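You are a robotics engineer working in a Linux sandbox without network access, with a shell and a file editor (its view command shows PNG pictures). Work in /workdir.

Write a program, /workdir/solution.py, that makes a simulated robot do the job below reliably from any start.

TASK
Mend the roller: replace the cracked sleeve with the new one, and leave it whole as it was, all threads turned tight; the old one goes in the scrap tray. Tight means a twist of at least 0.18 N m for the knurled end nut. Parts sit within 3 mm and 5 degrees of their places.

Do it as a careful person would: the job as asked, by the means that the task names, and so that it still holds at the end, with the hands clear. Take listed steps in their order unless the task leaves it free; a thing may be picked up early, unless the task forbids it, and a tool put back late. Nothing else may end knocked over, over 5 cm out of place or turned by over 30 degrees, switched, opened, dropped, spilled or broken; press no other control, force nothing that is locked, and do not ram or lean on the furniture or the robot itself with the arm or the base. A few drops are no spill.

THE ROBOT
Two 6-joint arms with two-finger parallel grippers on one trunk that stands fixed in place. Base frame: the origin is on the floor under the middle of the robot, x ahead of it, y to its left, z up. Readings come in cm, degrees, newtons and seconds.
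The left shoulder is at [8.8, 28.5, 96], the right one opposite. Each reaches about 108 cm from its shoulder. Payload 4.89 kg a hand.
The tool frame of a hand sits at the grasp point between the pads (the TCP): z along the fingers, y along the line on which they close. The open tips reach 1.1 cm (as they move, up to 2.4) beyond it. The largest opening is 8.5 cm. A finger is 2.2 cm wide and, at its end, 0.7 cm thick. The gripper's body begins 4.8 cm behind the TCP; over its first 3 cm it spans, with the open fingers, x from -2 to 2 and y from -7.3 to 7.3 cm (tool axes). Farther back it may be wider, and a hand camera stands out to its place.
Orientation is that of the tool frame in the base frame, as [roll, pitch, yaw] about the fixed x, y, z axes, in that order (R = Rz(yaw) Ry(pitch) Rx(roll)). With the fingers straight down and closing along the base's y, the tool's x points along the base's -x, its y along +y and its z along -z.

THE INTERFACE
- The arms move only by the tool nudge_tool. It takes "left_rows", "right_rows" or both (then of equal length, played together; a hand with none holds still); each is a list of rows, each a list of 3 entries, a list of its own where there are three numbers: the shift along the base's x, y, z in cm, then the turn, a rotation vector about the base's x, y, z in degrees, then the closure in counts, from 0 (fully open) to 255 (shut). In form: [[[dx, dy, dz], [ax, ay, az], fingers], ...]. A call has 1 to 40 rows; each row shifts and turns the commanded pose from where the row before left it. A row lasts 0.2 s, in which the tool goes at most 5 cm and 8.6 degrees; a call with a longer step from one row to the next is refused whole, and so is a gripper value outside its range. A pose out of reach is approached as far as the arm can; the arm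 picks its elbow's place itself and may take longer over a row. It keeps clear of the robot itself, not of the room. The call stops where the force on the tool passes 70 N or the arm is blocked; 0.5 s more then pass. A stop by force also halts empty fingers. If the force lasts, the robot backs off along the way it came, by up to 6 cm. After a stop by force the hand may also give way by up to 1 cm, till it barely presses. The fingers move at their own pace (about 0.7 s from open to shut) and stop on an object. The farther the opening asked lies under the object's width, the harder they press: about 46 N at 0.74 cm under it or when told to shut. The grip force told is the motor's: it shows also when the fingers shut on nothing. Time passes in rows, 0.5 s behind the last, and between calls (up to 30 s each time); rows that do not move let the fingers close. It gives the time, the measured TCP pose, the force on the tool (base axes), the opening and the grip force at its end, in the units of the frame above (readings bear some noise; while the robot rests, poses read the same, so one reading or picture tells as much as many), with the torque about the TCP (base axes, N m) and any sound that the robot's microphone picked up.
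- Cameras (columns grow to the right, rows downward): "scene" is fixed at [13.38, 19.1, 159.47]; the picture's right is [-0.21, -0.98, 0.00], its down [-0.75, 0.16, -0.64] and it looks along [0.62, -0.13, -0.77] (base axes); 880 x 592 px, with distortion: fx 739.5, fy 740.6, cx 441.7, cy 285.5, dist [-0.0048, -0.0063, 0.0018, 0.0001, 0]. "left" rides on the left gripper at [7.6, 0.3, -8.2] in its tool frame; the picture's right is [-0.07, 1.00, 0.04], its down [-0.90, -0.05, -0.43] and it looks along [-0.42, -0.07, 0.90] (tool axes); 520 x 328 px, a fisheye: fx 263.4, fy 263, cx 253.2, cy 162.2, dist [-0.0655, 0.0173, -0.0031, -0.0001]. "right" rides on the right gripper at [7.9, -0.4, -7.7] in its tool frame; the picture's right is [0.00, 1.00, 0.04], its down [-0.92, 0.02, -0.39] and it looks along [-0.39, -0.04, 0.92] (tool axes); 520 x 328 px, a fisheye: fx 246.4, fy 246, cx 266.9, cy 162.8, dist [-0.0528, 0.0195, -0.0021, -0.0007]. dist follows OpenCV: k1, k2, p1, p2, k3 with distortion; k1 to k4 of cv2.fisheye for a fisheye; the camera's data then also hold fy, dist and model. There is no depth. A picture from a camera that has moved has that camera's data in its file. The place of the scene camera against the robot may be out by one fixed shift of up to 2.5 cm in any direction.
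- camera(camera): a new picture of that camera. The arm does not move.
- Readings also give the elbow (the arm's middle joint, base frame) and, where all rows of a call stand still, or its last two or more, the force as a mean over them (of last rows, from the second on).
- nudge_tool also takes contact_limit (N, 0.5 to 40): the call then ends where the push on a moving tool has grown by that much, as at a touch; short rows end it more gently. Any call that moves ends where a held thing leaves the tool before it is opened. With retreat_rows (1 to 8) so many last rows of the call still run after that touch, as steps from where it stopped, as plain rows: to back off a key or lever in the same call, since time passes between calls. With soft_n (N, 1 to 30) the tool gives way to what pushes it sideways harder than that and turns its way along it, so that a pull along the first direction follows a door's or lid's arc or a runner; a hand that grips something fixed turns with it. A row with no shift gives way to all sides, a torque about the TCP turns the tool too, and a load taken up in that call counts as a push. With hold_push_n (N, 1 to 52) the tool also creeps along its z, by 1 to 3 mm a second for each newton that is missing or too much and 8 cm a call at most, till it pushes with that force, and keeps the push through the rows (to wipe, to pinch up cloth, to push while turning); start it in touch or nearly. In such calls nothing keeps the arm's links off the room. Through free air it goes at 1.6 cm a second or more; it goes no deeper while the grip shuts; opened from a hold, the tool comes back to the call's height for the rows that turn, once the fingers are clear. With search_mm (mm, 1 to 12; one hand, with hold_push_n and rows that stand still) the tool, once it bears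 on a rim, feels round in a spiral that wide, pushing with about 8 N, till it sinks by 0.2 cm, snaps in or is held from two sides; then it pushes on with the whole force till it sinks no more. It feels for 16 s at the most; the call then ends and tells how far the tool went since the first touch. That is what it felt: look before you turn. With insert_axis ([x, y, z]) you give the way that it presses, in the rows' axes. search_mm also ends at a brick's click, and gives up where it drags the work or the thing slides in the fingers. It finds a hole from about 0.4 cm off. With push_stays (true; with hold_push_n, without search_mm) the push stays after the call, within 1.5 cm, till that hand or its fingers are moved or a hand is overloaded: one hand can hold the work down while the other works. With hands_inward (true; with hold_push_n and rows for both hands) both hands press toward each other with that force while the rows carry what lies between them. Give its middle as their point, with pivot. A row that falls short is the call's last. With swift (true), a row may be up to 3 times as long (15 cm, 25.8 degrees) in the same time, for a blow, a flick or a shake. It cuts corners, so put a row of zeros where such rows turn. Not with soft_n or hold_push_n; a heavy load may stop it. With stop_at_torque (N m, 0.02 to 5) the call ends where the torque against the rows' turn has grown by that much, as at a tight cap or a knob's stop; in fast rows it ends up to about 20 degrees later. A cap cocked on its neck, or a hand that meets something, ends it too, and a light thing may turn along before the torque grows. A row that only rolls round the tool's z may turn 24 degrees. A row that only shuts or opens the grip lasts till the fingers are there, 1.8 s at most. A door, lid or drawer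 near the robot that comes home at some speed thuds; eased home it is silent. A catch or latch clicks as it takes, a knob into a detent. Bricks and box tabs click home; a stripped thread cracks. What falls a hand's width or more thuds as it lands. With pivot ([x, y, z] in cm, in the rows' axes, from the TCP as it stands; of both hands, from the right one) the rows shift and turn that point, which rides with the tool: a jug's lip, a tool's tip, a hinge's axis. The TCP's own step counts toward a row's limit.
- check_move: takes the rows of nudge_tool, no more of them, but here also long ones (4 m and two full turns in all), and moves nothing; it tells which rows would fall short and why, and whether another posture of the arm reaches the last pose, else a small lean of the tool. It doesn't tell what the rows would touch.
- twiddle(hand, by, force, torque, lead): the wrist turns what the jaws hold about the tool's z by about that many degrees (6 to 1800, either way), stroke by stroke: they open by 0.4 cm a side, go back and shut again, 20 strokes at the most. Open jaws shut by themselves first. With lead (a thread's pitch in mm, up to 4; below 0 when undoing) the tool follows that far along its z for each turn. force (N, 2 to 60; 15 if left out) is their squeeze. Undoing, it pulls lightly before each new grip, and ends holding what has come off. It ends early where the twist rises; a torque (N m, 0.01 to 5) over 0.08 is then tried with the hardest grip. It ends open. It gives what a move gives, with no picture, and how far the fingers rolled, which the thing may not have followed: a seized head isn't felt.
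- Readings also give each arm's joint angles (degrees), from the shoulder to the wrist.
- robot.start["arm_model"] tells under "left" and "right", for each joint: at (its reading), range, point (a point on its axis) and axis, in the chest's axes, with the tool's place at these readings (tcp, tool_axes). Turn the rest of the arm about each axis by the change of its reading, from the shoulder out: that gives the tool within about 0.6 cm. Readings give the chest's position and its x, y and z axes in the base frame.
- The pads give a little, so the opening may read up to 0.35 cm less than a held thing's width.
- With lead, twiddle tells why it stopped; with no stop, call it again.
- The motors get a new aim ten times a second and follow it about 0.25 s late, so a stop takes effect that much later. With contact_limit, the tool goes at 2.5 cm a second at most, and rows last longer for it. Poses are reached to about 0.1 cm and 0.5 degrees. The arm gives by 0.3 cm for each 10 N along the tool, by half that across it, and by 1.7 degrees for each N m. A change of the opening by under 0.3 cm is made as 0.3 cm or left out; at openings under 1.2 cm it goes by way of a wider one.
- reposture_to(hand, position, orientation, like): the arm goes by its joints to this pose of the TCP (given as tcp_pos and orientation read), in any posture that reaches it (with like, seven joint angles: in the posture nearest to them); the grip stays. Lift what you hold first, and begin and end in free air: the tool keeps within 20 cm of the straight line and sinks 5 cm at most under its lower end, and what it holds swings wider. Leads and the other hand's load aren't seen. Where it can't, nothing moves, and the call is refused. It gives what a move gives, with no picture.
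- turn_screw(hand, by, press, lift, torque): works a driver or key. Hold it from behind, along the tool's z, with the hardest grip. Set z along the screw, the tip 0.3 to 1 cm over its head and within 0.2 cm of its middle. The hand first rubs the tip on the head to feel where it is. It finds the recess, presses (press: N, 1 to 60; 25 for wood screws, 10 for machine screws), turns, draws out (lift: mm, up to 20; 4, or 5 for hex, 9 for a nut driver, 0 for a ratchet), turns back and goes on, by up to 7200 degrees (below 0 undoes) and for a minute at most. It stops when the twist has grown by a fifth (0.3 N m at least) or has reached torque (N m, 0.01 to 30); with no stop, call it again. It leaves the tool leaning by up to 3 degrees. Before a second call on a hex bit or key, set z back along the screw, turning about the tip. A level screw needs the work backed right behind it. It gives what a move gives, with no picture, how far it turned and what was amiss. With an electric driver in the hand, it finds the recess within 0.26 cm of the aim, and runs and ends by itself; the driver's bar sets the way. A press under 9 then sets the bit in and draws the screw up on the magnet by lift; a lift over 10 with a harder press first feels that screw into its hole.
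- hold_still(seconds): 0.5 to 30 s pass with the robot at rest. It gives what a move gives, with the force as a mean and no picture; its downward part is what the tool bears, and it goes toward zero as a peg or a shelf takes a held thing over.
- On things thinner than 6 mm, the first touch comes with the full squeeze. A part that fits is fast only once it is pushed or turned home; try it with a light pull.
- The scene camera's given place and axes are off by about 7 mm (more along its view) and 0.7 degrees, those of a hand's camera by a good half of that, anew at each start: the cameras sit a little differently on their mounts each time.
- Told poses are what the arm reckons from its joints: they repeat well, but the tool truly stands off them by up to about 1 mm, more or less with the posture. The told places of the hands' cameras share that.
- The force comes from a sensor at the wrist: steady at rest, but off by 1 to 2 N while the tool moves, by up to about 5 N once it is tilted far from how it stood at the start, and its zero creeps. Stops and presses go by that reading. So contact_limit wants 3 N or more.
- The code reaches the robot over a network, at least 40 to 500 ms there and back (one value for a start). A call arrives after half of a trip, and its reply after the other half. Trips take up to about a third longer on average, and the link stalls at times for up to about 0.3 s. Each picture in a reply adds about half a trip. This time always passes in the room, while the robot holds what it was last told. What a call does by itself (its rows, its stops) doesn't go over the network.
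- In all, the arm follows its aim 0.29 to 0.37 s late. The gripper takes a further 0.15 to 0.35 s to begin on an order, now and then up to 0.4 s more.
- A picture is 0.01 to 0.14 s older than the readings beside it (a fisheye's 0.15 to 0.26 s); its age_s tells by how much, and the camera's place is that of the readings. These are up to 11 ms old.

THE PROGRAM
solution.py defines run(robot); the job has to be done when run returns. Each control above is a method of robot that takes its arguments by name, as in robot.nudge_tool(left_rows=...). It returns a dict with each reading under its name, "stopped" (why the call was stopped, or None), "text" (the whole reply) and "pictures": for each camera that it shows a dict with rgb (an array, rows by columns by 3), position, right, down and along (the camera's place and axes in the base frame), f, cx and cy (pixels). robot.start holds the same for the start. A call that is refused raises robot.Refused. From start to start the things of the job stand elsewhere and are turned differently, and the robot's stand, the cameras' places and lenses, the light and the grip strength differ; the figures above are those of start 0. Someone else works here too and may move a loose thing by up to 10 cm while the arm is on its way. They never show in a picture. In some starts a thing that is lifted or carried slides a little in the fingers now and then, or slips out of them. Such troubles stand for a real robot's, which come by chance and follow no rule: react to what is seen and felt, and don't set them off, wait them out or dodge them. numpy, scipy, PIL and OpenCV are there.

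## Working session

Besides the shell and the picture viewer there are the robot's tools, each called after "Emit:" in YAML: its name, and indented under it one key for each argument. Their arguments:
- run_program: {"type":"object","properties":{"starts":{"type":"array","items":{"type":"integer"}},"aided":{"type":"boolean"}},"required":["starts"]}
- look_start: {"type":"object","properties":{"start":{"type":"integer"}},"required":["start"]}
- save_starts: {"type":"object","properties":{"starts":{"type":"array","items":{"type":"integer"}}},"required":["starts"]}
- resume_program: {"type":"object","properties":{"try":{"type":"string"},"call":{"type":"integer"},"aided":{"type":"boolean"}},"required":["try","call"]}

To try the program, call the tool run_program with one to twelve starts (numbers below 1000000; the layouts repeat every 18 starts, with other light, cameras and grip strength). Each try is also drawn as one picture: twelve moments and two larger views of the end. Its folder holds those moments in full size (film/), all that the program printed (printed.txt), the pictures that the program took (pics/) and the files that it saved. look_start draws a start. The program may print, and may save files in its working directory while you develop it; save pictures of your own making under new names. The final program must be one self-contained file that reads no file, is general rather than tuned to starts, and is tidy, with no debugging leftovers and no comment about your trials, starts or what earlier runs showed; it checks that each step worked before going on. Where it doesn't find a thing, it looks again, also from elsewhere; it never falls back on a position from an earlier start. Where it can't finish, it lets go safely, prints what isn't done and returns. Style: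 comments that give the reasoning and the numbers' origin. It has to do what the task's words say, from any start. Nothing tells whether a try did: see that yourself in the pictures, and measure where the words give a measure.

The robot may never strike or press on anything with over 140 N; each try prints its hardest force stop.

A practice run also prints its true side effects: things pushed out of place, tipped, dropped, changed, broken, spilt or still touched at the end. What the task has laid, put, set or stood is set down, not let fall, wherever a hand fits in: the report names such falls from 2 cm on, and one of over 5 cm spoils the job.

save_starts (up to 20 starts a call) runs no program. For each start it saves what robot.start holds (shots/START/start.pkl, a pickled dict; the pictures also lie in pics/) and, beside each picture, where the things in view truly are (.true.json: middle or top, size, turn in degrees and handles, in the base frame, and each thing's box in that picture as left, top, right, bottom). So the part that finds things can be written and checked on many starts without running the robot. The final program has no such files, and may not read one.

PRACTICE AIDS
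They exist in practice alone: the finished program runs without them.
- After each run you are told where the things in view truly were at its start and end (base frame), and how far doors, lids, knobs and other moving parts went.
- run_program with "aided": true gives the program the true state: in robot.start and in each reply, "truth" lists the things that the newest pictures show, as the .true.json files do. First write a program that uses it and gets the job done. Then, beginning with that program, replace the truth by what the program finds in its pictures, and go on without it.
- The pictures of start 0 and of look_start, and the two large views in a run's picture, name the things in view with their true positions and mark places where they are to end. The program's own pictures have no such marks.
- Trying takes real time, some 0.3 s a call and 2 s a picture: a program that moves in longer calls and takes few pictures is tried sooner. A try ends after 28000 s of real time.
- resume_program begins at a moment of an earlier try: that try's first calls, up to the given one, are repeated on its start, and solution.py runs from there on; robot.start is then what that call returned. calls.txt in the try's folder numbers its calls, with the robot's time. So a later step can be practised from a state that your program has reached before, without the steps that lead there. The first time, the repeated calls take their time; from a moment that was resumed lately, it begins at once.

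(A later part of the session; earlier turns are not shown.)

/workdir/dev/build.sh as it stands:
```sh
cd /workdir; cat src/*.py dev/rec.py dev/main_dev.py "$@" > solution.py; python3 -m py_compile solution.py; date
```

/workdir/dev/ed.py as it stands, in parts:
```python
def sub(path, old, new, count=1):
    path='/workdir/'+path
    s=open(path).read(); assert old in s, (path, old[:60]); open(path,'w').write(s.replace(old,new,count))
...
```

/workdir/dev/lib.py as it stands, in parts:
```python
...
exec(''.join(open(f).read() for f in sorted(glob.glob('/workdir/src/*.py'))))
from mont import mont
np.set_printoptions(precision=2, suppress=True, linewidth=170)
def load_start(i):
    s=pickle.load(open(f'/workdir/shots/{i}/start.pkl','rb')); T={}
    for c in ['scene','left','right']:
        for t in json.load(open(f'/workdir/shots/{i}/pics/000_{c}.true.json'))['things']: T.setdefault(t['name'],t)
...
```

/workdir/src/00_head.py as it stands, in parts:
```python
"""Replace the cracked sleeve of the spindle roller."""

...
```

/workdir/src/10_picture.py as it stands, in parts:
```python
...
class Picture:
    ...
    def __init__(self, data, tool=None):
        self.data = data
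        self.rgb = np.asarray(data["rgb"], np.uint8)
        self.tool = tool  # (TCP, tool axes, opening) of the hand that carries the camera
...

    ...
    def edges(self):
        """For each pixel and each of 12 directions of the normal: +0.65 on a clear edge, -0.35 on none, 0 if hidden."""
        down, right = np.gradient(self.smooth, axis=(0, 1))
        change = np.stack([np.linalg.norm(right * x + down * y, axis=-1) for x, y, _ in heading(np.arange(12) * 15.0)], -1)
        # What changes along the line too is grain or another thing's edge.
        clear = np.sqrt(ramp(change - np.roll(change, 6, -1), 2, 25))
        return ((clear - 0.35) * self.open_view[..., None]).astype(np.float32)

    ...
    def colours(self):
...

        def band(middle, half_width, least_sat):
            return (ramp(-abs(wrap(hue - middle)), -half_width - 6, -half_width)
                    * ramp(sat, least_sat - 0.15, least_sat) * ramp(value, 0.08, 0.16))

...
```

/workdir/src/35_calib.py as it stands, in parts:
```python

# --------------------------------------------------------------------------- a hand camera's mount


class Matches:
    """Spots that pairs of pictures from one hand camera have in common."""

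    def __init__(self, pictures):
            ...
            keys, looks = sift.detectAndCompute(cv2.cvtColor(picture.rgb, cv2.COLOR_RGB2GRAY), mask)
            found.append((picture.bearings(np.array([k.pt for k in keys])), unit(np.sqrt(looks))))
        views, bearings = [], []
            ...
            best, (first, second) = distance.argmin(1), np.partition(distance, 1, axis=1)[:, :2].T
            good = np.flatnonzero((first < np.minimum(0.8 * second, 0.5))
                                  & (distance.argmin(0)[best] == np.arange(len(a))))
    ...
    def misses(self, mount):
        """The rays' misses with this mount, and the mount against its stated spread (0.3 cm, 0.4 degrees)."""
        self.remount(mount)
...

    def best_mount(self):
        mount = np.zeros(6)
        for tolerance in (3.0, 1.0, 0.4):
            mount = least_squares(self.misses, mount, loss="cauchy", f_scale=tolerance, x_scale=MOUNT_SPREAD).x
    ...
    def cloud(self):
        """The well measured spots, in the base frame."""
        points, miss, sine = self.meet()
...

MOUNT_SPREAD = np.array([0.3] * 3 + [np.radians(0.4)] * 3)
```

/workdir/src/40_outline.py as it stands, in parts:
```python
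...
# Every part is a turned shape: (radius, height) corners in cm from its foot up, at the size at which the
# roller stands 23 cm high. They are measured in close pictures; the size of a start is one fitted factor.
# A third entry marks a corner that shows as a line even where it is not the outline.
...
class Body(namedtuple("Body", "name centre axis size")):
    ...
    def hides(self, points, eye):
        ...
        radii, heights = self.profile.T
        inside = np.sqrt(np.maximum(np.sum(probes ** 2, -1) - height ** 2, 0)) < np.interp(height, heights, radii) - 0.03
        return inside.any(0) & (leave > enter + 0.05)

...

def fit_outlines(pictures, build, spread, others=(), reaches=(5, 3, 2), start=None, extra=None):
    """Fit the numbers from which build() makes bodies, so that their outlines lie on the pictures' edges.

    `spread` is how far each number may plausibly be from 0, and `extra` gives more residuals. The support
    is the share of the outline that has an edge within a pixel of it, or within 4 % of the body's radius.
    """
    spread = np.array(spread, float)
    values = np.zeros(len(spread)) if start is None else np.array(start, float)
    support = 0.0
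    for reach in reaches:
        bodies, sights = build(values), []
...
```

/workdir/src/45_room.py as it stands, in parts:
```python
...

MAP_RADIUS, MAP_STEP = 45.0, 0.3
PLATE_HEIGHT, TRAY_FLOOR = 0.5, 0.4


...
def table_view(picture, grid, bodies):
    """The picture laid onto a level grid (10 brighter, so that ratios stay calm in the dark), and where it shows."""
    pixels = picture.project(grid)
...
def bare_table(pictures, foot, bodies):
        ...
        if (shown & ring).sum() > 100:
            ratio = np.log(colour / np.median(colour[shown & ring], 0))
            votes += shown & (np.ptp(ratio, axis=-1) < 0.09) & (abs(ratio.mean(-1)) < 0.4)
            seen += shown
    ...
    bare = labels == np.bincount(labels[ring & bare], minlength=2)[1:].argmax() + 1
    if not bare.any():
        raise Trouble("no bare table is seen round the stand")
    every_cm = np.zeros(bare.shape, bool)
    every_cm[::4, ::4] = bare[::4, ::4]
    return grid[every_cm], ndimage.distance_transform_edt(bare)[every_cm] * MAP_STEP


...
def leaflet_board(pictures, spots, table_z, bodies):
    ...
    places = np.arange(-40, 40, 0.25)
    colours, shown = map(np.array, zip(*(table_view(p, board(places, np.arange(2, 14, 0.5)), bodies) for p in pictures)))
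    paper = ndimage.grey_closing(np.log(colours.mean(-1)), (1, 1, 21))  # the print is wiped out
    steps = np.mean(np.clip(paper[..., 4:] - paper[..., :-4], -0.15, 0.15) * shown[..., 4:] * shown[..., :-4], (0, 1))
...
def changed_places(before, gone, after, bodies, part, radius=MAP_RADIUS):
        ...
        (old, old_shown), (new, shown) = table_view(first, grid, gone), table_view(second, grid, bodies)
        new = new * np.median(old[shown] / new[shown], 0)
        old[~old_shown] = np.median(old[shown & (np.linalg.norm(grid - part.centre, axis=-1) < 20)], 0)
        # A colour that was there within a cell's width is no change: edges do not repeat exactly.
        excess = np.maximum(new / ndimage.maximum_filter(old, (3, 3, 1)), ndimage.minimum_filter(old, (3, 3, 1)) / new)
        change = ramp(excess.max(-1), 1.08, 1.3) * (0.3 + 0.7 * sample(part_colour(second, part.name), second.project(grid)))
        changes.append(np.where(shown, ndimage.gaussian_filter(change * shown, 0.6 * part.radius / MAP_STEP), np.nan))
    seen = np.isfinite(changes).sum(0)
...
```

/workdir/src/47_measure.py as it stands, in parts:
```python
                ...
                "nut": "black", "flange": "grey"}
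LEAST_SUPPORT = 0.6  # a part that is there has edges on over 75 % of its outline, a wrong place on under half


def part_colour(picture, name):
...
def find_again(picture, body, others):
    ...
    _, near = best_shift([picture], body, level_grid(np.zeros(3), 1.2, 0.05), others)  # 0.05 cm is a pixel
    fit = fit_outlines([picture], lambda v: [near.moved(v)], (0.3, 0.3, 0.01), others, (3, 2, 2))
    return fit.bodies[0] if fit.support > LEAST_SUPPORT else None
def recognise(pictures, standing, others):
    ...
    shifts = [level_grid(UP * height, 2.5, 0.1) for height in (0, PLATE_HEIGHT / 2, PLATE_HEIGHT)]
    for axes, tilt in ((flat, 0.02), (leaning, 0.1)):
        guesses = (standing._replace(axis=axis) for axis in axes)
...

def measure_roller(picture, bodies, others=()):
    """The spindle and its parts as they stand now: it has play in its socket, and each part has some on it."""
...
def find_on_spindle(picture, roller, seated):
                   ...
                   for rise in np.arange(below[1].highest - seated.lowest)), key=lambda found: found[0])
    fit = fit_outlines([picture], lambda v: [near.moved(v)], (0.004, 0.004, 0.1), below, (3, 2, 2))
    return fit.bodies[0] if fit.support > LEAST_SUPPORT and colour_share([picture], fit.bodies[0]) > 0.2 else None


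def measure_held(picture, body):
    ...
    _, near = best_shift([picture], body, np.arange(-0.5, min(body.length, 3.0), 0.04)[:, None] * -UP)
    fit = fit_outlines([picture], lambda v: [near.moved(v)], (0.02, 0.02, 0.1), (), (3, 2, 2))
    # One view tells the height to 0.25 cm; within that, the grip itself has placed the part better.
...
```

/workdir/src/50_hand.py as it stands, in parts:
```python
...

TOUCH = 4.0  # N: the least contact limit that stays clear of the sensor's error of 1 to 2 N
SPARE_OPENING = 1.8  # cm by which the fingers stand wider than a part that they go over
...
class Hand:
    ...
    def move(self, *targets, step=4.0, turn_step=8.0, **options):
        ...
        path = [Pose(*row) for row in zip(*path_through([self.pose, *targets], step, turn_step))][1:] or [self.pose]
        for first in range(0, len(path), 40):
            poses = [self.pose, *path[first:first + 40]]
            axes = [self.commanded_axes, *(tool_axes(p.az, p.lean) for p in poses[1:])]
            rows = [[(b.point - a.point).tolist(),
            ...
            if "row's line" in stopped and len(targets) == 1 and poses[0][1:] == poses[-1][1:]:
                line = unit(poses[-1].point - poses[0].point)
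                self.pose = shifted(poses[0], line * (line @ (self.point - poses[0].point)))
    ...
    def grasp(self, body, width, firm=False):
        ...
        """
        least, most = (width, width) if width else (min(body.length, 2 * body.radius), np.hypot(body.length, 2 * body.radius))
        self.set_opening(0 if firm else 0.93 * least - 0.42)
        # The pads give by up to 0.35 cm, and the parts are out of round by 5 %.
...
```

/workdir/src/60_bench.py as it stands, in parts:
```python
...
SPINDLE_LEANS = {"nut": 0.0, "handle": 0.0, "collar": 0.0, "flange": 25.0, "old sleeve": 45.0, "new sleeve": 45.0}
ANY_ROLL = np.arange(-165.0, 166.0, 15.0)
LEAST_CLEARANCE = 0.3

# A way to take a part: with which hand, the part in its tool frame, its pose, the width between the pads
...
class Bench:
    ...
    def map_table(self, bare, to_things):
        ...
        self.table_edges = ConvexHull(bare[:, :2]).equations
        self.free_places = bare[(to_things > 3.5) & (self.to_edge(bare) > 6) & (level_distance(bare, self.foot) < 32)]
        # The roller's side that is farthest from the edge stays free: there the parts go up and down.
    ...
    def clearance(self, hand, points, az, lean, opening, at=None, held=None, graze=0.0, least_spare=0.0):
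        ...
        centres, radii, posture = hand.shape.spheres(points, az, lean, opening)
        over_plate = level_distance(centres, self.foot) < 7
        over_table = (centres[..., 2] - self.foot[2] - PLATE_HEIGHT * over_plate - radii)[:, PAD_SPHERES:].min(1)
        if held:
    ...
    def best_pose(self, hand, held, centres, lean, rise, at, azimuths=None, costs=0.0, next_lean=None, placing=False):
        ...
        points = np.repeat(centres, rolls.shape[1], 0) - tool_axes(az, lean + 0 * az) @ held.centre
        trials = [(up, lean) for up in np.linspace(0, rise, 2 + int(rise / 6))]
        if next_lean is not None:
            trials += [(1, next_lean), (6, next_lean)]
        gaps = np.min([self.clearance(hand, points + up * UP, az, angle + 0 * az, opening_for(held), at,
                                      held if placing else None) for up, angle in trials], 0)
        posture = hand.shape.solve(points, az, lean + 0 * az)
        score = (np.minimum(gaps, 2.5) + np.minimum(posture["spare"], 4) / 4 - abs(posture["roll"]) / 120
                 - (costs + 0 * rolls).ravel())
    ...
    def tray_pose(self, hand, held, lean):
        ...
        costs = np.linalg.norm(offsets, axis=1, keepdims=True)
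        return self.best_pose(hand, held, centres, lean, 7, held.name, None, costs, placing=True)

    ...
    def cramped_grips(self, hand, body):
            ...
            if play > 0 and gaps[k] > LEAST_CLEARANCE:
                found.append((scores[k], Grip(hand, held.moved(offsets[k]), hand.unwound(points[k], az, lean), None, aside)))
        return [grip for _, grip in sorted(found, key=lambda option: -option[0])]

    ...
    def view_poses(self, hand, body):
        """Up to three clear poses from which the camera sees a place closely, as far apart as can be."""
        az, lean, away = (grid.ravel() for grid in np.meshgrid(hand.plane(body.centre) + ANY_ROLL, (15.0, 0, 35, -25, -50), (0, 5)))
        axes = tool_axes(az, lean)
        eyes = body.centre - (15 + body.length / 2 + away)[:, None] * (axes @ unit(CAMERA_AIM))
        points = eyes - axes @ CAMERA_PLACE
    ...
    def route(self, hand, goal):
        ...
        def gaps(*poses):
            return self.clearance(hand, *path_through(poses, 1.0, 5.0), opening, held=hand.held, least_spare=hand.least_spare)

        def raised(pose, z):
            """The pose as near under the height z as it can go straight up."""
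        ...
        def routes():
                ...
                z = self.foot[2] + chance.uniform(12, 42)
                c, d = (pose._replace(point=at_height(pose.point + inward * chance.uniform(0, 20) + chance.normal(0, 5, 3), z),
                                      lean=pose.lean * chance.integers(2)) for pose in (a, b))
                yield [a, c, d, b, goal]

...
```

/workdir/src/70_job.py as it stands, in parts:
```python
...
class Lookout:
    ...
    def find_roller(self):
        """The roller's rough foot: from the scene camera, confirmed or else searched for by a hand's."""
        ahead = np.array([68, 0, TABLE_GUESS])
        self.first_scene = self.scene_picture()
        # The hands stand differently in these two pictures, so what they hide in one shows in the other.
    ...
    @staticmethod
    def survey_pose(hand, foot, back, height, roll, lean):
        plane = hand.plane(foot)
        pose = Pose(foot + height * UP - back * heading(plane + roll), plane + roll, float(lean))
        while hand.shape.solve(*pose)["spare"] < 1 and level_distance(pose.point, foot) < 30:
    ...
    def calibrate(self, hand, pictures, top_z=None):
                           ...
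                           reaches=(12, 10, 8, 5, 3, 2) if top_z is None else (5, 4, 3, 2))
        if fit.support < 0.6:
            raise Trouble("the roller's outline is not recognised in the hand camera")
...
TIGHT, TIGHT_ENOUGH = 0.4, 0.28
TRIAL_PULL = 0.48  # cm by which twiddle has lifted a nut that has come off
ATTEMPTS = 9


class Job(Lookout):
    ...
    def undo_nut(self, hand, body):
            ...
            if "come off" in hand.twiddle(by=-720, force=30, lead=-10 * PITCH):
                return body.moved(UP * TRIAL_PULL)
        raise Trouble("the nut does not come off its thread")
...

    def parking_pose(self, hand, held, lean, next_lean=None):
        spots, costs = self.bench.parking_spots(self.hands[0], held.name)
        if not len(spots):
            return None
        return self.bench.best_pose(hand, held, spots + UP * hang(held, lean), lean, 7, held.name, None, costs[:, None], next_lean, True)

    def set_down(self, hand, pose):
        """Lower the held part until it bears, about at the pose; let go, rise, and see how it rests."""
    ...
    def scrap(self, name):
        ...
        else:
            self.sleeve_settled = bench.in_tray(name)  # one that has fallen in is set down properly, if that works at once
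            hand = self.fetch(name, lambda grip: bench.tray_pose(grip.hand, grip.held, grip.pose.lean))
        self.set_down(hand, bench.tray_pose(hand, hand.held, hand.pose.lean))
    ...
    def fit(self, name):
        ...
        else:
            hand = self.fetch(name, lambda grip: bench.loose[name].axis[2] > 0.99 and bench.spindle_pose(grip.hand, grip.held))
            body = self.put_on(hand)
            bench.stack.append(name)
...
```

```bash
cd /workdir/dev && cat > e_fix2.py <<'EOF'
from ed import *
span('src/47_measure.py','    for axes, tilt in ((flat, 0.02), (leaning, 0.1)):','def measure_roller','''    fits = []
    for axes, tilt in ((flat, 0.02), (leaning, 0.1)):
        guesses = (standing._replace(axis=axis) for axis in axes)
        ranked = sorted((best_shift(pictures, guess.moved(UP * (floor - guess.lowest)), shifts, others) for guess in guesses),
                        key=lambda found: -found[0])
        fits += [fit_outlines(pictures, lambda v, near=near: [near.moved(v[:3], v[3:])],
                              (0.3, 0.3, 0.05, tilt, tilt, 0.1), others, (3, 3, 2, 2)) for _, near in ranked[:6]]
        fit = max(fits, key=lambda found: best_shift(pictures, found.bodies[0], np.zeros(3), others)[0])
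        STAGE.append((round(fit.support,2), round(float(best_shift(pictures, fit.bodies[0], np.zeros(3), others)[0])), round(np.degrees(np.arccos(fit.bodies[0].axis[2])))))
    body = fit.bodies[0]
    if fit.support < LEAST_SUPPORT or colour_share(pictures, body) < 0.2:
        return None
    return body._replace(axis=UP * np.sign(body.axis[2])) if abs(body.axis[2]) > 0.995 else body


''')
EOF
python3 e_fix2.py; cat > t30.py <<'EOF'
from lib import *
import lib,sys
def work(run):
    P,B=load_run(run.split('/')[-1]); out=[]
    for k,p in enumerate(P):
        if 'rec' in p.data:
            lib.STAGE=S=[]
            n,st,oth=p.data['rec']; t0=time.time(); r=recognise(P[k-n+1:k+1],Body(*st),[Body(*o) for o in oth]); t=p.data['truth'].get(TN[st[0]])
            out.append(f"{st[0][:3]} {S} true {t['tilt']} d{np.linalg.norm((st[1]-t['centre'])[:2]):.0f} {time.time()-t0:.0f}s")
    return run[8:]+'\n  '+'\n  '.join(out)
from multiprocessing import Pool
print(*Pool(2).map(work,sys.argv[1:],1),sep='\n')
EOF
time python3 t30.py ../runs/019*
```

```text
019_start0
  nut [(0.93, 159, 0), (0.93, 159, 0)] true 0 d0 3s
  new [(0.97, 292, 90), (0.97, 292, 90)] true 90 d0 3s
  fla [(0.54, 100, 4), (0.75, 184, 13)] true 13 d1 4s
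  fla [(0.12, -116, 179), (0.13, -92, 114)] true 0 d7 4s
  fla [(0.34, -14, 90), (0.34, -14, 90)] true 0 d30 4s
  fla [(0.4, -14, 87), (0.49, 28, 115)] true 0 d29 3s
  fla [(0.38, -16, 178), (0.41, 3, 170)] true 0 d4 4s
  fla [(0.69, 166, 1), (0.69, 166, 1)] true 0 d1 4s
  col [(0.8, 69, 90), (0.8, 69, 90)] true 90 d0 2s
  col [(0.8, 160, 0), (0.8, 160, 0)] true 0 d0 2s
  han [(0.28, -28, 90), (0.24, -28, 73)] true 0 d20 2s
  han [(0.94, 177, 0), (0.93, 178, 0)] true 0 d0 3s
  nut [(0.69, 66, 1), (0.87, 103, 21)] true 20 d0 3s
  nut [(0.68, 68, 1), (0.86, 108, 20)] true 20 d0 3s
019_start10
  new [(0.97, 309, 90), (0.97, 309, 90)] true 90 d1 3s
  new [(0.97, 267, 90), (0.97, 267, 90)] true 90 d1 3s
  new [(0.93, 425, 0), (0.93, 425, 0)] true 0 d0 3s
  col [(0.88, 167, 1), (0.88, 167, 1)] true 0 d0 2s
  nut [(0.84, 122, 89), (0.84, 122, 89)] true 90 d0 3s
  nut [(0.94, 159, 0), (0.94, 162, 0)] true 0 d0 3s
019_start14
  han [(0.91, 154, 90), (0.91, 154, 90)] true 90 d0 2s
  col [(0.81, 102, 90), (0.81, 102, 90)] true 90 d0 2s
  col [(0.91, 146, 0), (0.9, 148, 3)] true 0 d0 2s
  nut [(0.69, 82, 1), (0.89, 115, 17)] true 17 d0 3s
019_start15
  fla [(0.8, 211, 9), (0.85, 236, 13)] true 13 d0 4s
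  col [(0.83, 186, 1), (0.82, 189, 2)] true 0 d0 2s
  han [(0.95, 228, 0), (0.94, 229, 0)] true 0 d0 2s
  nut [(0.86, 143, 91), (0.86, 143, 91)] true 90 d0 3s
  nut [(0.89, 182, 1), (0.89, 183, 1)] true 0 d0 3s
019_start2
  new [(0.96, 316, 90), (0.96, 316, 90)] true 90 d0 3s
  col [(0.65, 112, 0), (0.88, 156, 20)] true 22 d0 2s
  col [(0.67, 125, 1), (0.88, 154, 19)] true 19 d0 2s
  col [(0.7, 127, 1), (0.9, 156, 17)] true 19 d0 2s
  han [(0.8, 161, 90), (0.8, 161, 90)] true 90 d0 3s
  nut [(0.8, 132, 89), (0.8, 132, 89)] true 90 d0 3s
  nut [(0.94, 174, 0), (0.94, 176, 0)] true 0 d0 3s
019_start4
  fla [(0.81, 239, 1), (0.81, 239, 1)] true 0 d0 4s
019_start5
  col [(0.92, 175, 0), (0.92, 178, 1)] true 180 d0 2s
  fla [(0.8, 207, 1), (0.82, 218, 2)] true 0 d0 4s
  col [(0.86, 162, 0), (0.87, 167, 2)] true 0 d0 2s
  han [(0.92, 140, 90), (0.92, 140, 90)] true 90 d0 2s
  han [(0.91, 142, 90), (0.91, 142, 90)] true 90 d0 3s
  nut [(0.93, 171, 0), (0.92, 172, 1)] true 0 d0 3s
019_start7
  old [(0.94, 435, 0), (0.94, 435, 0)] true 0 d0 3s
  new [(0.97, 307, 90), (0.97, 307, 90)] true 90 d0 3s
  col [(0.7, 122, 1), (0.88, 158, 25)] true 25 d0 2s
  col [(0.65, 115, 1), (0.92, 162, 24)] true 25 d0 2s
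  col [(0.87, 173, 1), (0.87, 175, 1)] true 0 d0 2s
  han [(0.93, 163, 90), (0.93, 163, 90)] true 90 d0 3s
  nut [(0.52, 84, 2), (0.92, 153, 22)] true 21 d0 3s
real	1m18.535s
user	2m18.092s
sys	0m2.180s
```

```bash
cd /workdir/dev && cat > e_fix3.py <<'EOF'
from ed import *
span('src/47_measure.py','    fits = []\n','    body = fit.bodies[0]\n    if fit.support <','''    fits = []
    for axes, tilt in ((flat, 0.02), (leaning, 0.1)):
        guesses = [standing._replace(axis=axis) for axis in axes]
        found = [best_shift(pictures, guess.moved(UP * (floor - guess.lowest)), shifts, others) for guess in guesses]
        for _, near in sorted(found, key=lambda scored: -scored[0])[:6]:
            fits.append(fit_outlines(pictures, lambda v, near=near: [near.moved(v[:3], v[3:])],
                                     (0.3, 0.3, 0.05, tilt, tilt, 0.1), others, (3, 3, 2, 2)))
    fit = max(fits, key=lambda one: best_shift(pictures, one.bodies[0], np.zeros(3), others)[0])
''')
EOF
python3 e_fix3.py; cd ..; awk 'length>120{print FILENAME":"FNR": "length}' src/*.py; python3 - <<'EOF'
import ast,glob,re,collections
src=''.join(open(f).read() for f in sorted(glob.glob('/workdir/src/*.py')))
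t=ast.parse(src)
names=collections.Counter(re.findall(r'[A-Za-z_]\w*',src))
for n in ast.walk(t):
    if isinstance(n,(ast.FunctionDef,ast.ClassDef)) and names[n.name]<2: print('unused def',n.name)
    if isinstance(n,ast.FunctionDef):
        loads={x.id for x in ast.walk(n) if isinstance(x,ast.Name) and isinstance(x.ctx,ast.Load)}
        st={x.id for x in ast.walk(n) if isinstance(x,ast.Name) and isinstance(x.ctx,ast.Store)}|{a.arg for a in n.args.args}
        u=st-loads-{'_','self'}
        if u: print(n.name,u)
loads={x.id for x in ast.walk(t) if isinstance(x,ast.Name) and isinstance(x.ctx,ast.Load)}
for n in t.body:
    if isinstance(n,ast.Assign):
        for x in ast.walk(n):
            if isinstance(x,ast.Name) and isinstance(x.ctx,ast.Store) and x.id not in loads: print('unused global',x.id)
    if isinstance(n,(ast.Import,ast.ImportFrom)):
        for a in n.names:
            if (a.asname or a.name) not in loads: print('unused import',a.name)
al={x.attr for x in ast.walk(t) if isinstance(x,ast.Attribute) and isinstance(x.ctx,ast.Load)}
print('attrs never read',{x.attr for x in ast.walk(t) if isinstance(x,ast.Attribute) and isinstance(x.ctx,ast.Store)}-al)
EOF
```

```text
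src/10_picture.py:122: 123
src/40_outline.py:97: 121
src/45_room.py:76: 121
src/45_room.py:122: 125
src/50_hand.py:137: 126
src/60_bench.py:225: 125
src/60_bench.py:243: 132
src/60_bench.py:285: 126
src/60_bench.py:312: 127
src/70_job.py:399: 137
src/70_job.py:509: 123
src/70_job.py:523: 127
attrs never read {'data'}
```

```bash
cd /workdir && cp -r src dev/src_before_tidy && cd dev && cat > e_tidy.py <<'EOF'
from ed import *
# ---- head
sub('src/00_head.py','"""Replace the cracked sleeve of the spindle roller."""','''"""Mend the roller: replace its cracked sleeve with the new one.

The roller stands upright in a socket. From the bottom up its spindle carries the sleeve, the end flange,
the brass collar and the handle, which all slide on it, and then the knurled nut, which holds them.

1. A hand camera looks at the roller from all sides. Outlines fitted to these pictures, and one touch on
   the nut, give the roller's place and size and the camera's true mount. The same pictures map the table.
2. The nut is unscrewed, and the four parts over the sleeve are stood on free places of the table.
3. The cracked sleeve is set down in the scrap tray.
4. The new sleeve and the four parts go back on, and the nut is tightened by the wrist's torque sensor.

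Each grip is checked by the fingers' opening, and each place by a picture. A part that has been moved or has
slipped is searched for, stood up again if need be, and its step is repeated.

Lengths are in cm and angles in degrees, in the base frame, unless a comment says otherwise.
"""''')
# ---- picture
sub('src/10_picture.py','        self.data = data\n','')
sub('src/10_picture.py','''        """For each pixel and each of 12 directions of the normal: +0.65 on a clear edge, -0.35 on none, 0 if hidden."""
        down, right = np.gradient(self.smooth, axis=(0, 1))
        change = np.stack([np.linalg.norm(right * x + down * y, axis=-1) for x, y, _ in heading(np.arange(12) * 15.0)], -1)
        # What changes along the line too is grain or another thing's edge.
''','''        """For each pixel and each of 12 normals: +0.65 on a clear edge, -0.35 on none, 0 if hidden."""
        down, right = np.gradient(self.smooth, axis=(0, 1))
        normals = heading(np.arange(12) * 15.0)
        change = np.stack([np.linalg.norm(right * x + down * y, axis=-1) for x, y, _ in normals], -1)
        # What changes along the line too is grain or another thing's edge. Grain is about 2 levels a pixel.
''')
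sub('src/10_picture.py','''        def band(middle, half_width, least_sat):
''','''        def band(middle, half_width, least_sat):
            """A range of hues with soft borders; nearly black pixels have no hue."""
''')
# ---- calib
sub('src/35_calib.py','''

MOUNT_SPREAD = np.array([0.3] * 3 + [np.radians(0.4)] * 3)
''','')
sub('src/35_calib.py','''a hand camera's mount

''','''a hand camera's mount

# By the robot's data, a hand camera sits about 0.3 cm and 0.4 degrees off its told place.
MOUNT_SPREAD = np.array([0.3] * 3 + [np.radians(0.4)] * 3)

''')
sub('src/35_calib.py','''            found.append((picture.bearings(''','''            if len(keys) < 10:
                raise Trouble("a picture of the hand camera shows too little")
            found.append((picture.bearings(''')
sub('src/35_calib.py','''            good = np.flatnonzero(''','''            # A match is each spot's best, and better than the next by Lowe's ratio of 0.8.
            good = np.flatnonzero(''')
sub('src/35_calib.py','and the mount against its stated spread (0.3 cm, 0.4 degrees).','and a weak pull of the mount toward its told place.')
sub('src/35_calib.py','''    def best_mount(self):
''','''    def best_mount(self):
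        """The mount with which most rays meet; the tolerance shrinks to 0.4 px, which drops false matches."""
''')
sub('src/35_calib.py','"""The well measured spots, in the base frame."""','"""The spots whose rays meet within 0.7 px and at 7 degrees or more, so that their depth is sure."""')
# ---- outline
sub('src/40_outline.py','''# roller stands 23 cm high. They are measured in close pictures; the size of a start is one fitted factor.''',
'''# roller stands 23 cm high. The shapes are read off close pictures; the actual size is one fitted factor.''')
sub('src/40_outline.py','''        inside = np.sqrt(np.maximum(np.sum(probes ** 2, -1) - height ** 2, 0)) < np.interp(height, heights, radii) - 0.03
''','''        off_axis = np.sqrt(np.maximum(np.sum(probes ** 2, -1) - height ** 2, 0))
        inside = off_axis < np.interp(height, heights, radii) - 0.03  # a point on the surface does not hide itself
''')
sub('src/40_outline.py','reaches=(5, 3, 2), start=None, extra=None):','reaches=(3, 2, 2), extra=None):')
sub('src/40_outline.py','''    `spread` is how far each number may plausibly be from 0, and `extra` gives more residuals. The support
    is the share of the outline that has an edge within a pixel of it, or within 4 % of the body's radius.
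''','''    `spread` is how far each number may plausibly be from 0, `reaches` how many pixels from the outline each
    round looks for edges, and `extra` gives more residuals. The support is the share of the outline that
    has an edge within a pixel of it, or within 4 % of the body's radius, as the parts are not quite round.
''')
sub('src/40_outline.py','''    values = np.zeros(len(spread)) if start is None else np.array(start, float)
    support = 0.0
''','''    values, support = np.zeros(len(spread)), 0.0
''')
# ---- room
sub('src/45_room.py','''MAP_RADIUS, MAP_STEP = 45.0, 0.3
PLATE_HEIGHT, TRAY_FLOOR = 0.5, 0.4
''','''MAP_RADIUS, MAP_STEP = 45.0, 0.3  # what a hand camera sees from over the roller; a cell is about 2 px there
PLATE_HEIGHT, TRAY_FLOOR = 0.5, 0.4  # the thickness of the stand's foot plate and of the tray's floor
''')
sub('src/45_room.py','''            ratio = np.log(colour / np.median(colour[shown & ring], 0))
''','''            # Table has that ring's hue within 9 %; shade and gloss change its brightness by up to 40 %.
            ratio = np.log(colour / np.median(colour[shown & ring], 0))
''')
sub('src/45_room.py','''    if not bare.any():
        raise Trouble("no bare table is seen round the stand")
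    every_cm = np.zeros(bare.shape, bool)
    every_cm[::4, ::4] = bare[::4, ::4]
    return grid[every_cm], ndimage.distance_transform_edt(bare)[every_cm] * MAP_STEP
''','''    if bare.sum() * MAP_STEP ** 2 < 100:
        raise Trouble("no bare table is seen round the stand")
    thinned = np.zeros(bare.shape, bool)
    thinned[::4, ::4] = bare[::4, ::4]
    return grid[thinned], ndimage.distance_transform_edt(bare)[thinned] * MAP_STEP
''')
sub('src/45_room.py','''    colours, shown = map(np.array, zip(*(table_view(p, board(places, np.arange(2, 14, 0.5)), bodies) for p in pictures)))
''','''    strip = board(places, np.arange(2, 14, 0.5))
    colours, shown = map(np.array, zip(*(table_view(picture, strip, bodies) for picture in pictures)))
''')
sub('src/45_room.py','"""The picture laid onto a level grid (10','"""The picture laid onto a flat grid (10')
sub('src/45_room.py','''        change = ramp(excess.max(-1), 1.08, 1.3) * (0.3 + 0.7 * sample(part_colour(second, part.name), second.project(grid)))
''','''        coloured = sample(part_colour(second, part.name), second.project(grid))
        change = ramp(excess.max(-1), 1.08, 1.3) * (0.3 + 0.7 * coloured)  # up to 8 % is grain
''')
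sub('src/45_room.py','''        new = new * np.median(old[shown] / new[shown], 0)
''','''        new = new * np.median(old[shown] / new[shown], 0)  # the exposure may differ
        # What was hidden before is taken to be plain table.
''')
# ---- measure
sub('src/47_measure.py','(0.3, 0.3, 0.01), others, (3, 2, 2))','(0.3, 0.3, 0.01), others)')
sub('src/47_measure.py','(0.004, 0.004, 0.1), below, (3, 2, 2))','(0.004, 0.004, 0.1), below)')
sub('src/47_measure.py','(0.02, 0.02, 0.1), (), (3, 2, 2))','(0.02, 0.02, 0.1))')
sub('src/47_measure.py','''a wrong place on under half
''','''a wrong place on under half
LEAST_COLOUR = 0.2  # glints, shade and its bore leave a part at least this share of its own colour
''')
sub('src/47_measure.py','colour_share(pictures, body) < 0.2','colour_share(pictures, body) < LEAST_COLOUR')
sub('src/47_measure.py','''    return fit.bodies[0] if fit.support > LEAST_SUPPORT and colour_share([picture], fit.bodies[0]) > 0.2 else None
''','''    body = fit.bodies[0]
    return body if fit.support > LEAST_SUPPORT and colour_share([picture], body) > LEAST_COLOUR else None
''')
# ---- hand
sub('src/50_hand.py','''        least, most = (width, width) if width else (min(body.length, 2 * body.radius), np.hypot(body.length, 2 * body.radius))
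''','''        sides = body.length, 2 * body.radius
        least, most = (width, width) if width else (min(sides), np.hypot(*sides))
''')
sub('src/50_hand.py','''        for first in range(0, len(path), 40):
            poses = [self.pose, *path[first:first + 40]]
''','''        for first in range(0, len(path), MOST_ROWS):
            poses = [self.pose, *path[first:first + MOST_ROWS]]
''')
sub('src/50_hand.py','''TOUCH = 4.0 ''','''MOST_ROWS = 40  # that nudge_tool takes in one call
TOUCH = 4.0 ''')
sub('src/50_hand.py','''                line = unit(poses[-1].point''','''                # After a touch only the way gone is read off: across it, the arm has merely given to the push.
                line = unit(poses[-1].point''')
# ---- bench
sub('src/60_bench.py','''ANY_ROLL = np.arange(-165.0, 166.0, 15.0)
LEAST_CLEARANCE = 0.3
''','''ANY_ROLL = np.arange(-165.0, 166.0, 15.0)  # the wrist's last joint ends at 175 degrees either way
LEAST_CLEARANCE = 0.3  # what the map and the arm together may be off by
''')
sub('src/60_bench.py','''                found.append((scores[k], Grip(hand, held.moved(offsets[k]), hand.unwound(points[k], az, lean), None, aside)))
''','''                pose = hand.unwound(points[k], az, lean)
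                found.append((scores[k], Grip(hand, held.moved(offsets[k]), pose, aside=aside)))
''')
sub('src/60_bench.py','''        az, lean, away = (grid.ravel() for grid in np.meshgrid(hand.plane(body.centre) + ANY_ROLL, (15.0, 0, 35, -25, -50), (0, 5)))
        axes = tool_axes(az, lean)
''','''        choices = np.meshgrid(hand.plane(body.centre) + ANY_ROLL, (15.0, 0, 35, -25, -50), (0, 5))
        az, lean, away = (choice.ravel() for choice in choices)
        axes = tool_axes(az, lean)
        # From 15 cm a pixel is 0.06 cm, and the fingertips still clear the table.
''')
sub('src/60_bench.py','''            return self.clearance(hand, *path_through(poses, 1.0, 5.0), opening, held=hand.held, least_spare=hand.least_spare)
''','''            return self.clearance(hand, *path_through(poses, 1.0, 5.0), opening, held=hand.held,
                                  least_spare=hand.least_spare)
''')
sub('src/60_bench.py','''                c, d = (pose._replace(point=at_height(pose.point + inward * chance.uniform(0, 20) + chance.normal(0, 5, 3), z),
                                      lean=pose.lean * chance.integers(2)) for pose in (a, b))
''','''                c, d = (Pose(at_height(pose.point + inward * chance.uniform(0, 20) + chance.normal(0, 5, 3), z),
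                             pose.az, pose.lean * chance.integers(2)) for pose in (a, b))
''')
sub('src/60_bench.py','''        self.free_places = bare[(to_things''','''        # The widest part needs 2.5 cm round its middle, and one that tips over must not reach the edge.
        self.free_places = bare[(to_things''')
sub('src/60_bench.py','''        over_plate = level_distance(centres, self.foot) < 7
''','''        over_plate = level_distance(centres, self.foot) < 7  # the corners of the stand's 9 cm plate
''')
sub('src/60_bench.py','''        score = (np.minimum(gaps, 2.5)''','''        # Clearance counts up to 2.5 cm; reach to spare and an untwisted wrist are worth about 1 cm of it each.
        score = (np.minimum(gaps, 2.5)''')
sub('src/60_bench.py','trials = [(up, lean)','stations = [(up, lean)')
sub('src/60_bench.py','trials += [(1,','stations += [(1,')
sub('src/60_bench.py','for up, angle in trials]','for up, angle in stations]')
# ---- job
sub('src/70_job.py','''        ahead = np.array([68, 0, TABLE_GUESS])
''','''        ahead = np.array([68, 0, TABLE_GUESS])  # the middle of what both arms reach
''')
sub('src/70_job.py','''    def survey_pose(hand, foot, back, height, roll, lean):
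''','''    def survey_pose(hand, foot, back, height, roll, lean):
        """A pose `height` over a place and `back` behind it, drawn in toward the shoulder if it is out of reach."""
''')
sub('src/70_job.py','''        if fit.support < 0.6:''','''        if fit.support < LEAST_SUPPORT:''')
sub('src/70_job.py','''TRIAL_PULL = 0.48  # cm by which twiddle has lifted a nut that has come off
ATTEMPTS = 9
''','''TWIDDLE_PULL = 0.48  # cm by which twiddle has lifted a nut that has come off
ATTEMPTS = 9  # for each step: a fallen part may have to be moved and righted, and may slip again on the way
''')
sub('src/70_job.py','UP * TRIAL_PULL','UP * TWIDDLE_PULL')
sub('src/70_job.py','''    def parking_pose(self, hand, held, lean, next_lean=None):
''','''    def parking_pose(self, hand, held, lean, next_lean=None):
        """A pose with the held part on free table, where the leading hand can take it again; or None."""
''')
sub('src/70_job.py','''        return self.bench.best_pose(hand, held, spots + UP * hang(held, lean), lean, 7, held.name, None, costs[:, None], next_lean, True)
''','''        return self.bench.best_pose(hand, held, spots + UP * hang(held, lean), lean, 7, held.name,
                                    costs=costs[:, None], next_lean=next_lean, placing=True)
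''')
sub('src/60_bench.py','held.name, None, costs, placing=True)','held.name, costs=costs, placing=True)')
sub('src/70_job.py','''            self.sleeve_settled = bench.in_tray(name)  # one that has fallen in is set down properly, if that works at once
''','''            # A sleeve that has slipped into the tray is taken up and set down properly, if that works at once.
            self.sleeve_settled = bench.in_tray(name)
''')
sub('src/70_job.py','''            hand = self.fetch(name, lambda grip: bench.loose[name].axis[2] > 0.99 and bench.spindle_pose(grip.hand, grip.held))
''','''            hand = self.fetch(name, lambda grip: (bench.loose[name].axis[2] > 0.99
                                                  and bench.spindle_pose(grip.hand, grip.held)))
''')
EOF
python3 e_tidy.py; cd ..; awk 'length>120{print FILENAME":"FNR": "length}' src/*.py; grep -n -i -E "trial|start|earlier|runs? " src/*.py | grep -E '#|"""' ; grep -n "\.data" dev/lib.py | head -3
python3 - <<'EOF'
s=open('/workdir/dev/lib.py').read()
s=s.replace("from mont import mont\n","from mont import mont\n_pi=Picture.__init__\ndef _pi2(s,data,tool=None): s.data=data; _pi(s,data,tool)\nPicture.__init__=_pi2\n",1)
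open('/workdir/dev/lib.py','w').write(s)
EOF
cd dev; time python3 t21.py 2>&1 | tail -20 | cut -c1-160
```

```text
src/20_arm.py:45:    """Reach and bulk of one arm, in the elbow-up posture in which it starts."""
src/40_outline.py:122:            # Lines on an end face run together when it is seen at under 10 degrees.
src/70_job.py:300:        # The thread is about six turns long. Full swings of the wrist run it off in a third of twiddle's time.
src/70_job.py:559:        at_spindle = level_distance(nearest.point, bench.foot) < 7  # a hand runs on so far after a slip
31:        if p.data['cam']!='scene': p.remount(B['mounts'][p.data['cam']])
34:    for t,n,b in p.data.get('notes',[]):
41:    if P[0].data['cam']=='left': job.hands.reverse()
0 l147 l166 l177 l205 l418 l162 l215 l182 l173 l150 7.3
1 l142 l161 l142 l142 l212 l171 l147 l147 l169 l146 5.1
2 r158 r167 r164 r156 r271 r193 r161 r173 r170 r158 5.3
3 l140 l138 l143 l249 r192 l170 l177 l148 l154 l140 5.5
4 r198 r201 r208 r161 r236 r155 r172 r199 r208 r168 7.7
5 r156 r172 r166 r156 r379 r243 r161 r192 r179 r158 6.3
6 r190 r158 r159 r167 r211 r161 r166 r165 r164 r225 5.8
7 r150 r163 r159 r152 r234 r167 r158 r162 r168 r150 5.2
8 l137 l155 l138 l148 l366 l154 l148 l141 l152 l138 6.2
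9 r189 r163 r176 r184 r228 r172 r183 r177 r170 r191 5.4
10 l146 l161 l189 l140 l391 l163 l147 l183 l169 l147 6.4
11 r237 r180 r245 r217 r235 r172 r187 r209 r192 r202 7.2
12 r157 r161 r154 r190 r241 r175 r189 r156 r167 r153 5.6
13 r192 r173 r242 r194 r239 r172 r190 r193 r184 r182 6.3
14 r186 r151 r160 r161 r203 r154 r160 r160 r157 r213 5.7
15 r182 r202 r179 r208 r269 r202 r232 r185 r211 r187 5.6
16 r172 r186 r213 r163 r253 r163 r169 r206 r186 r176 6.1
17 r191 r249 r273 r323 r238 r166 r185 r192 r218 r185 7.6
real	2m1.804s
user	2m1.071s
sys	0m0.348s
```

```bash
cd /workdir && bash dev/build.sh && grep -c INJECTED solution.py
```

```text
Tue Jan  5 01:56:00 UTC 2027
0
```

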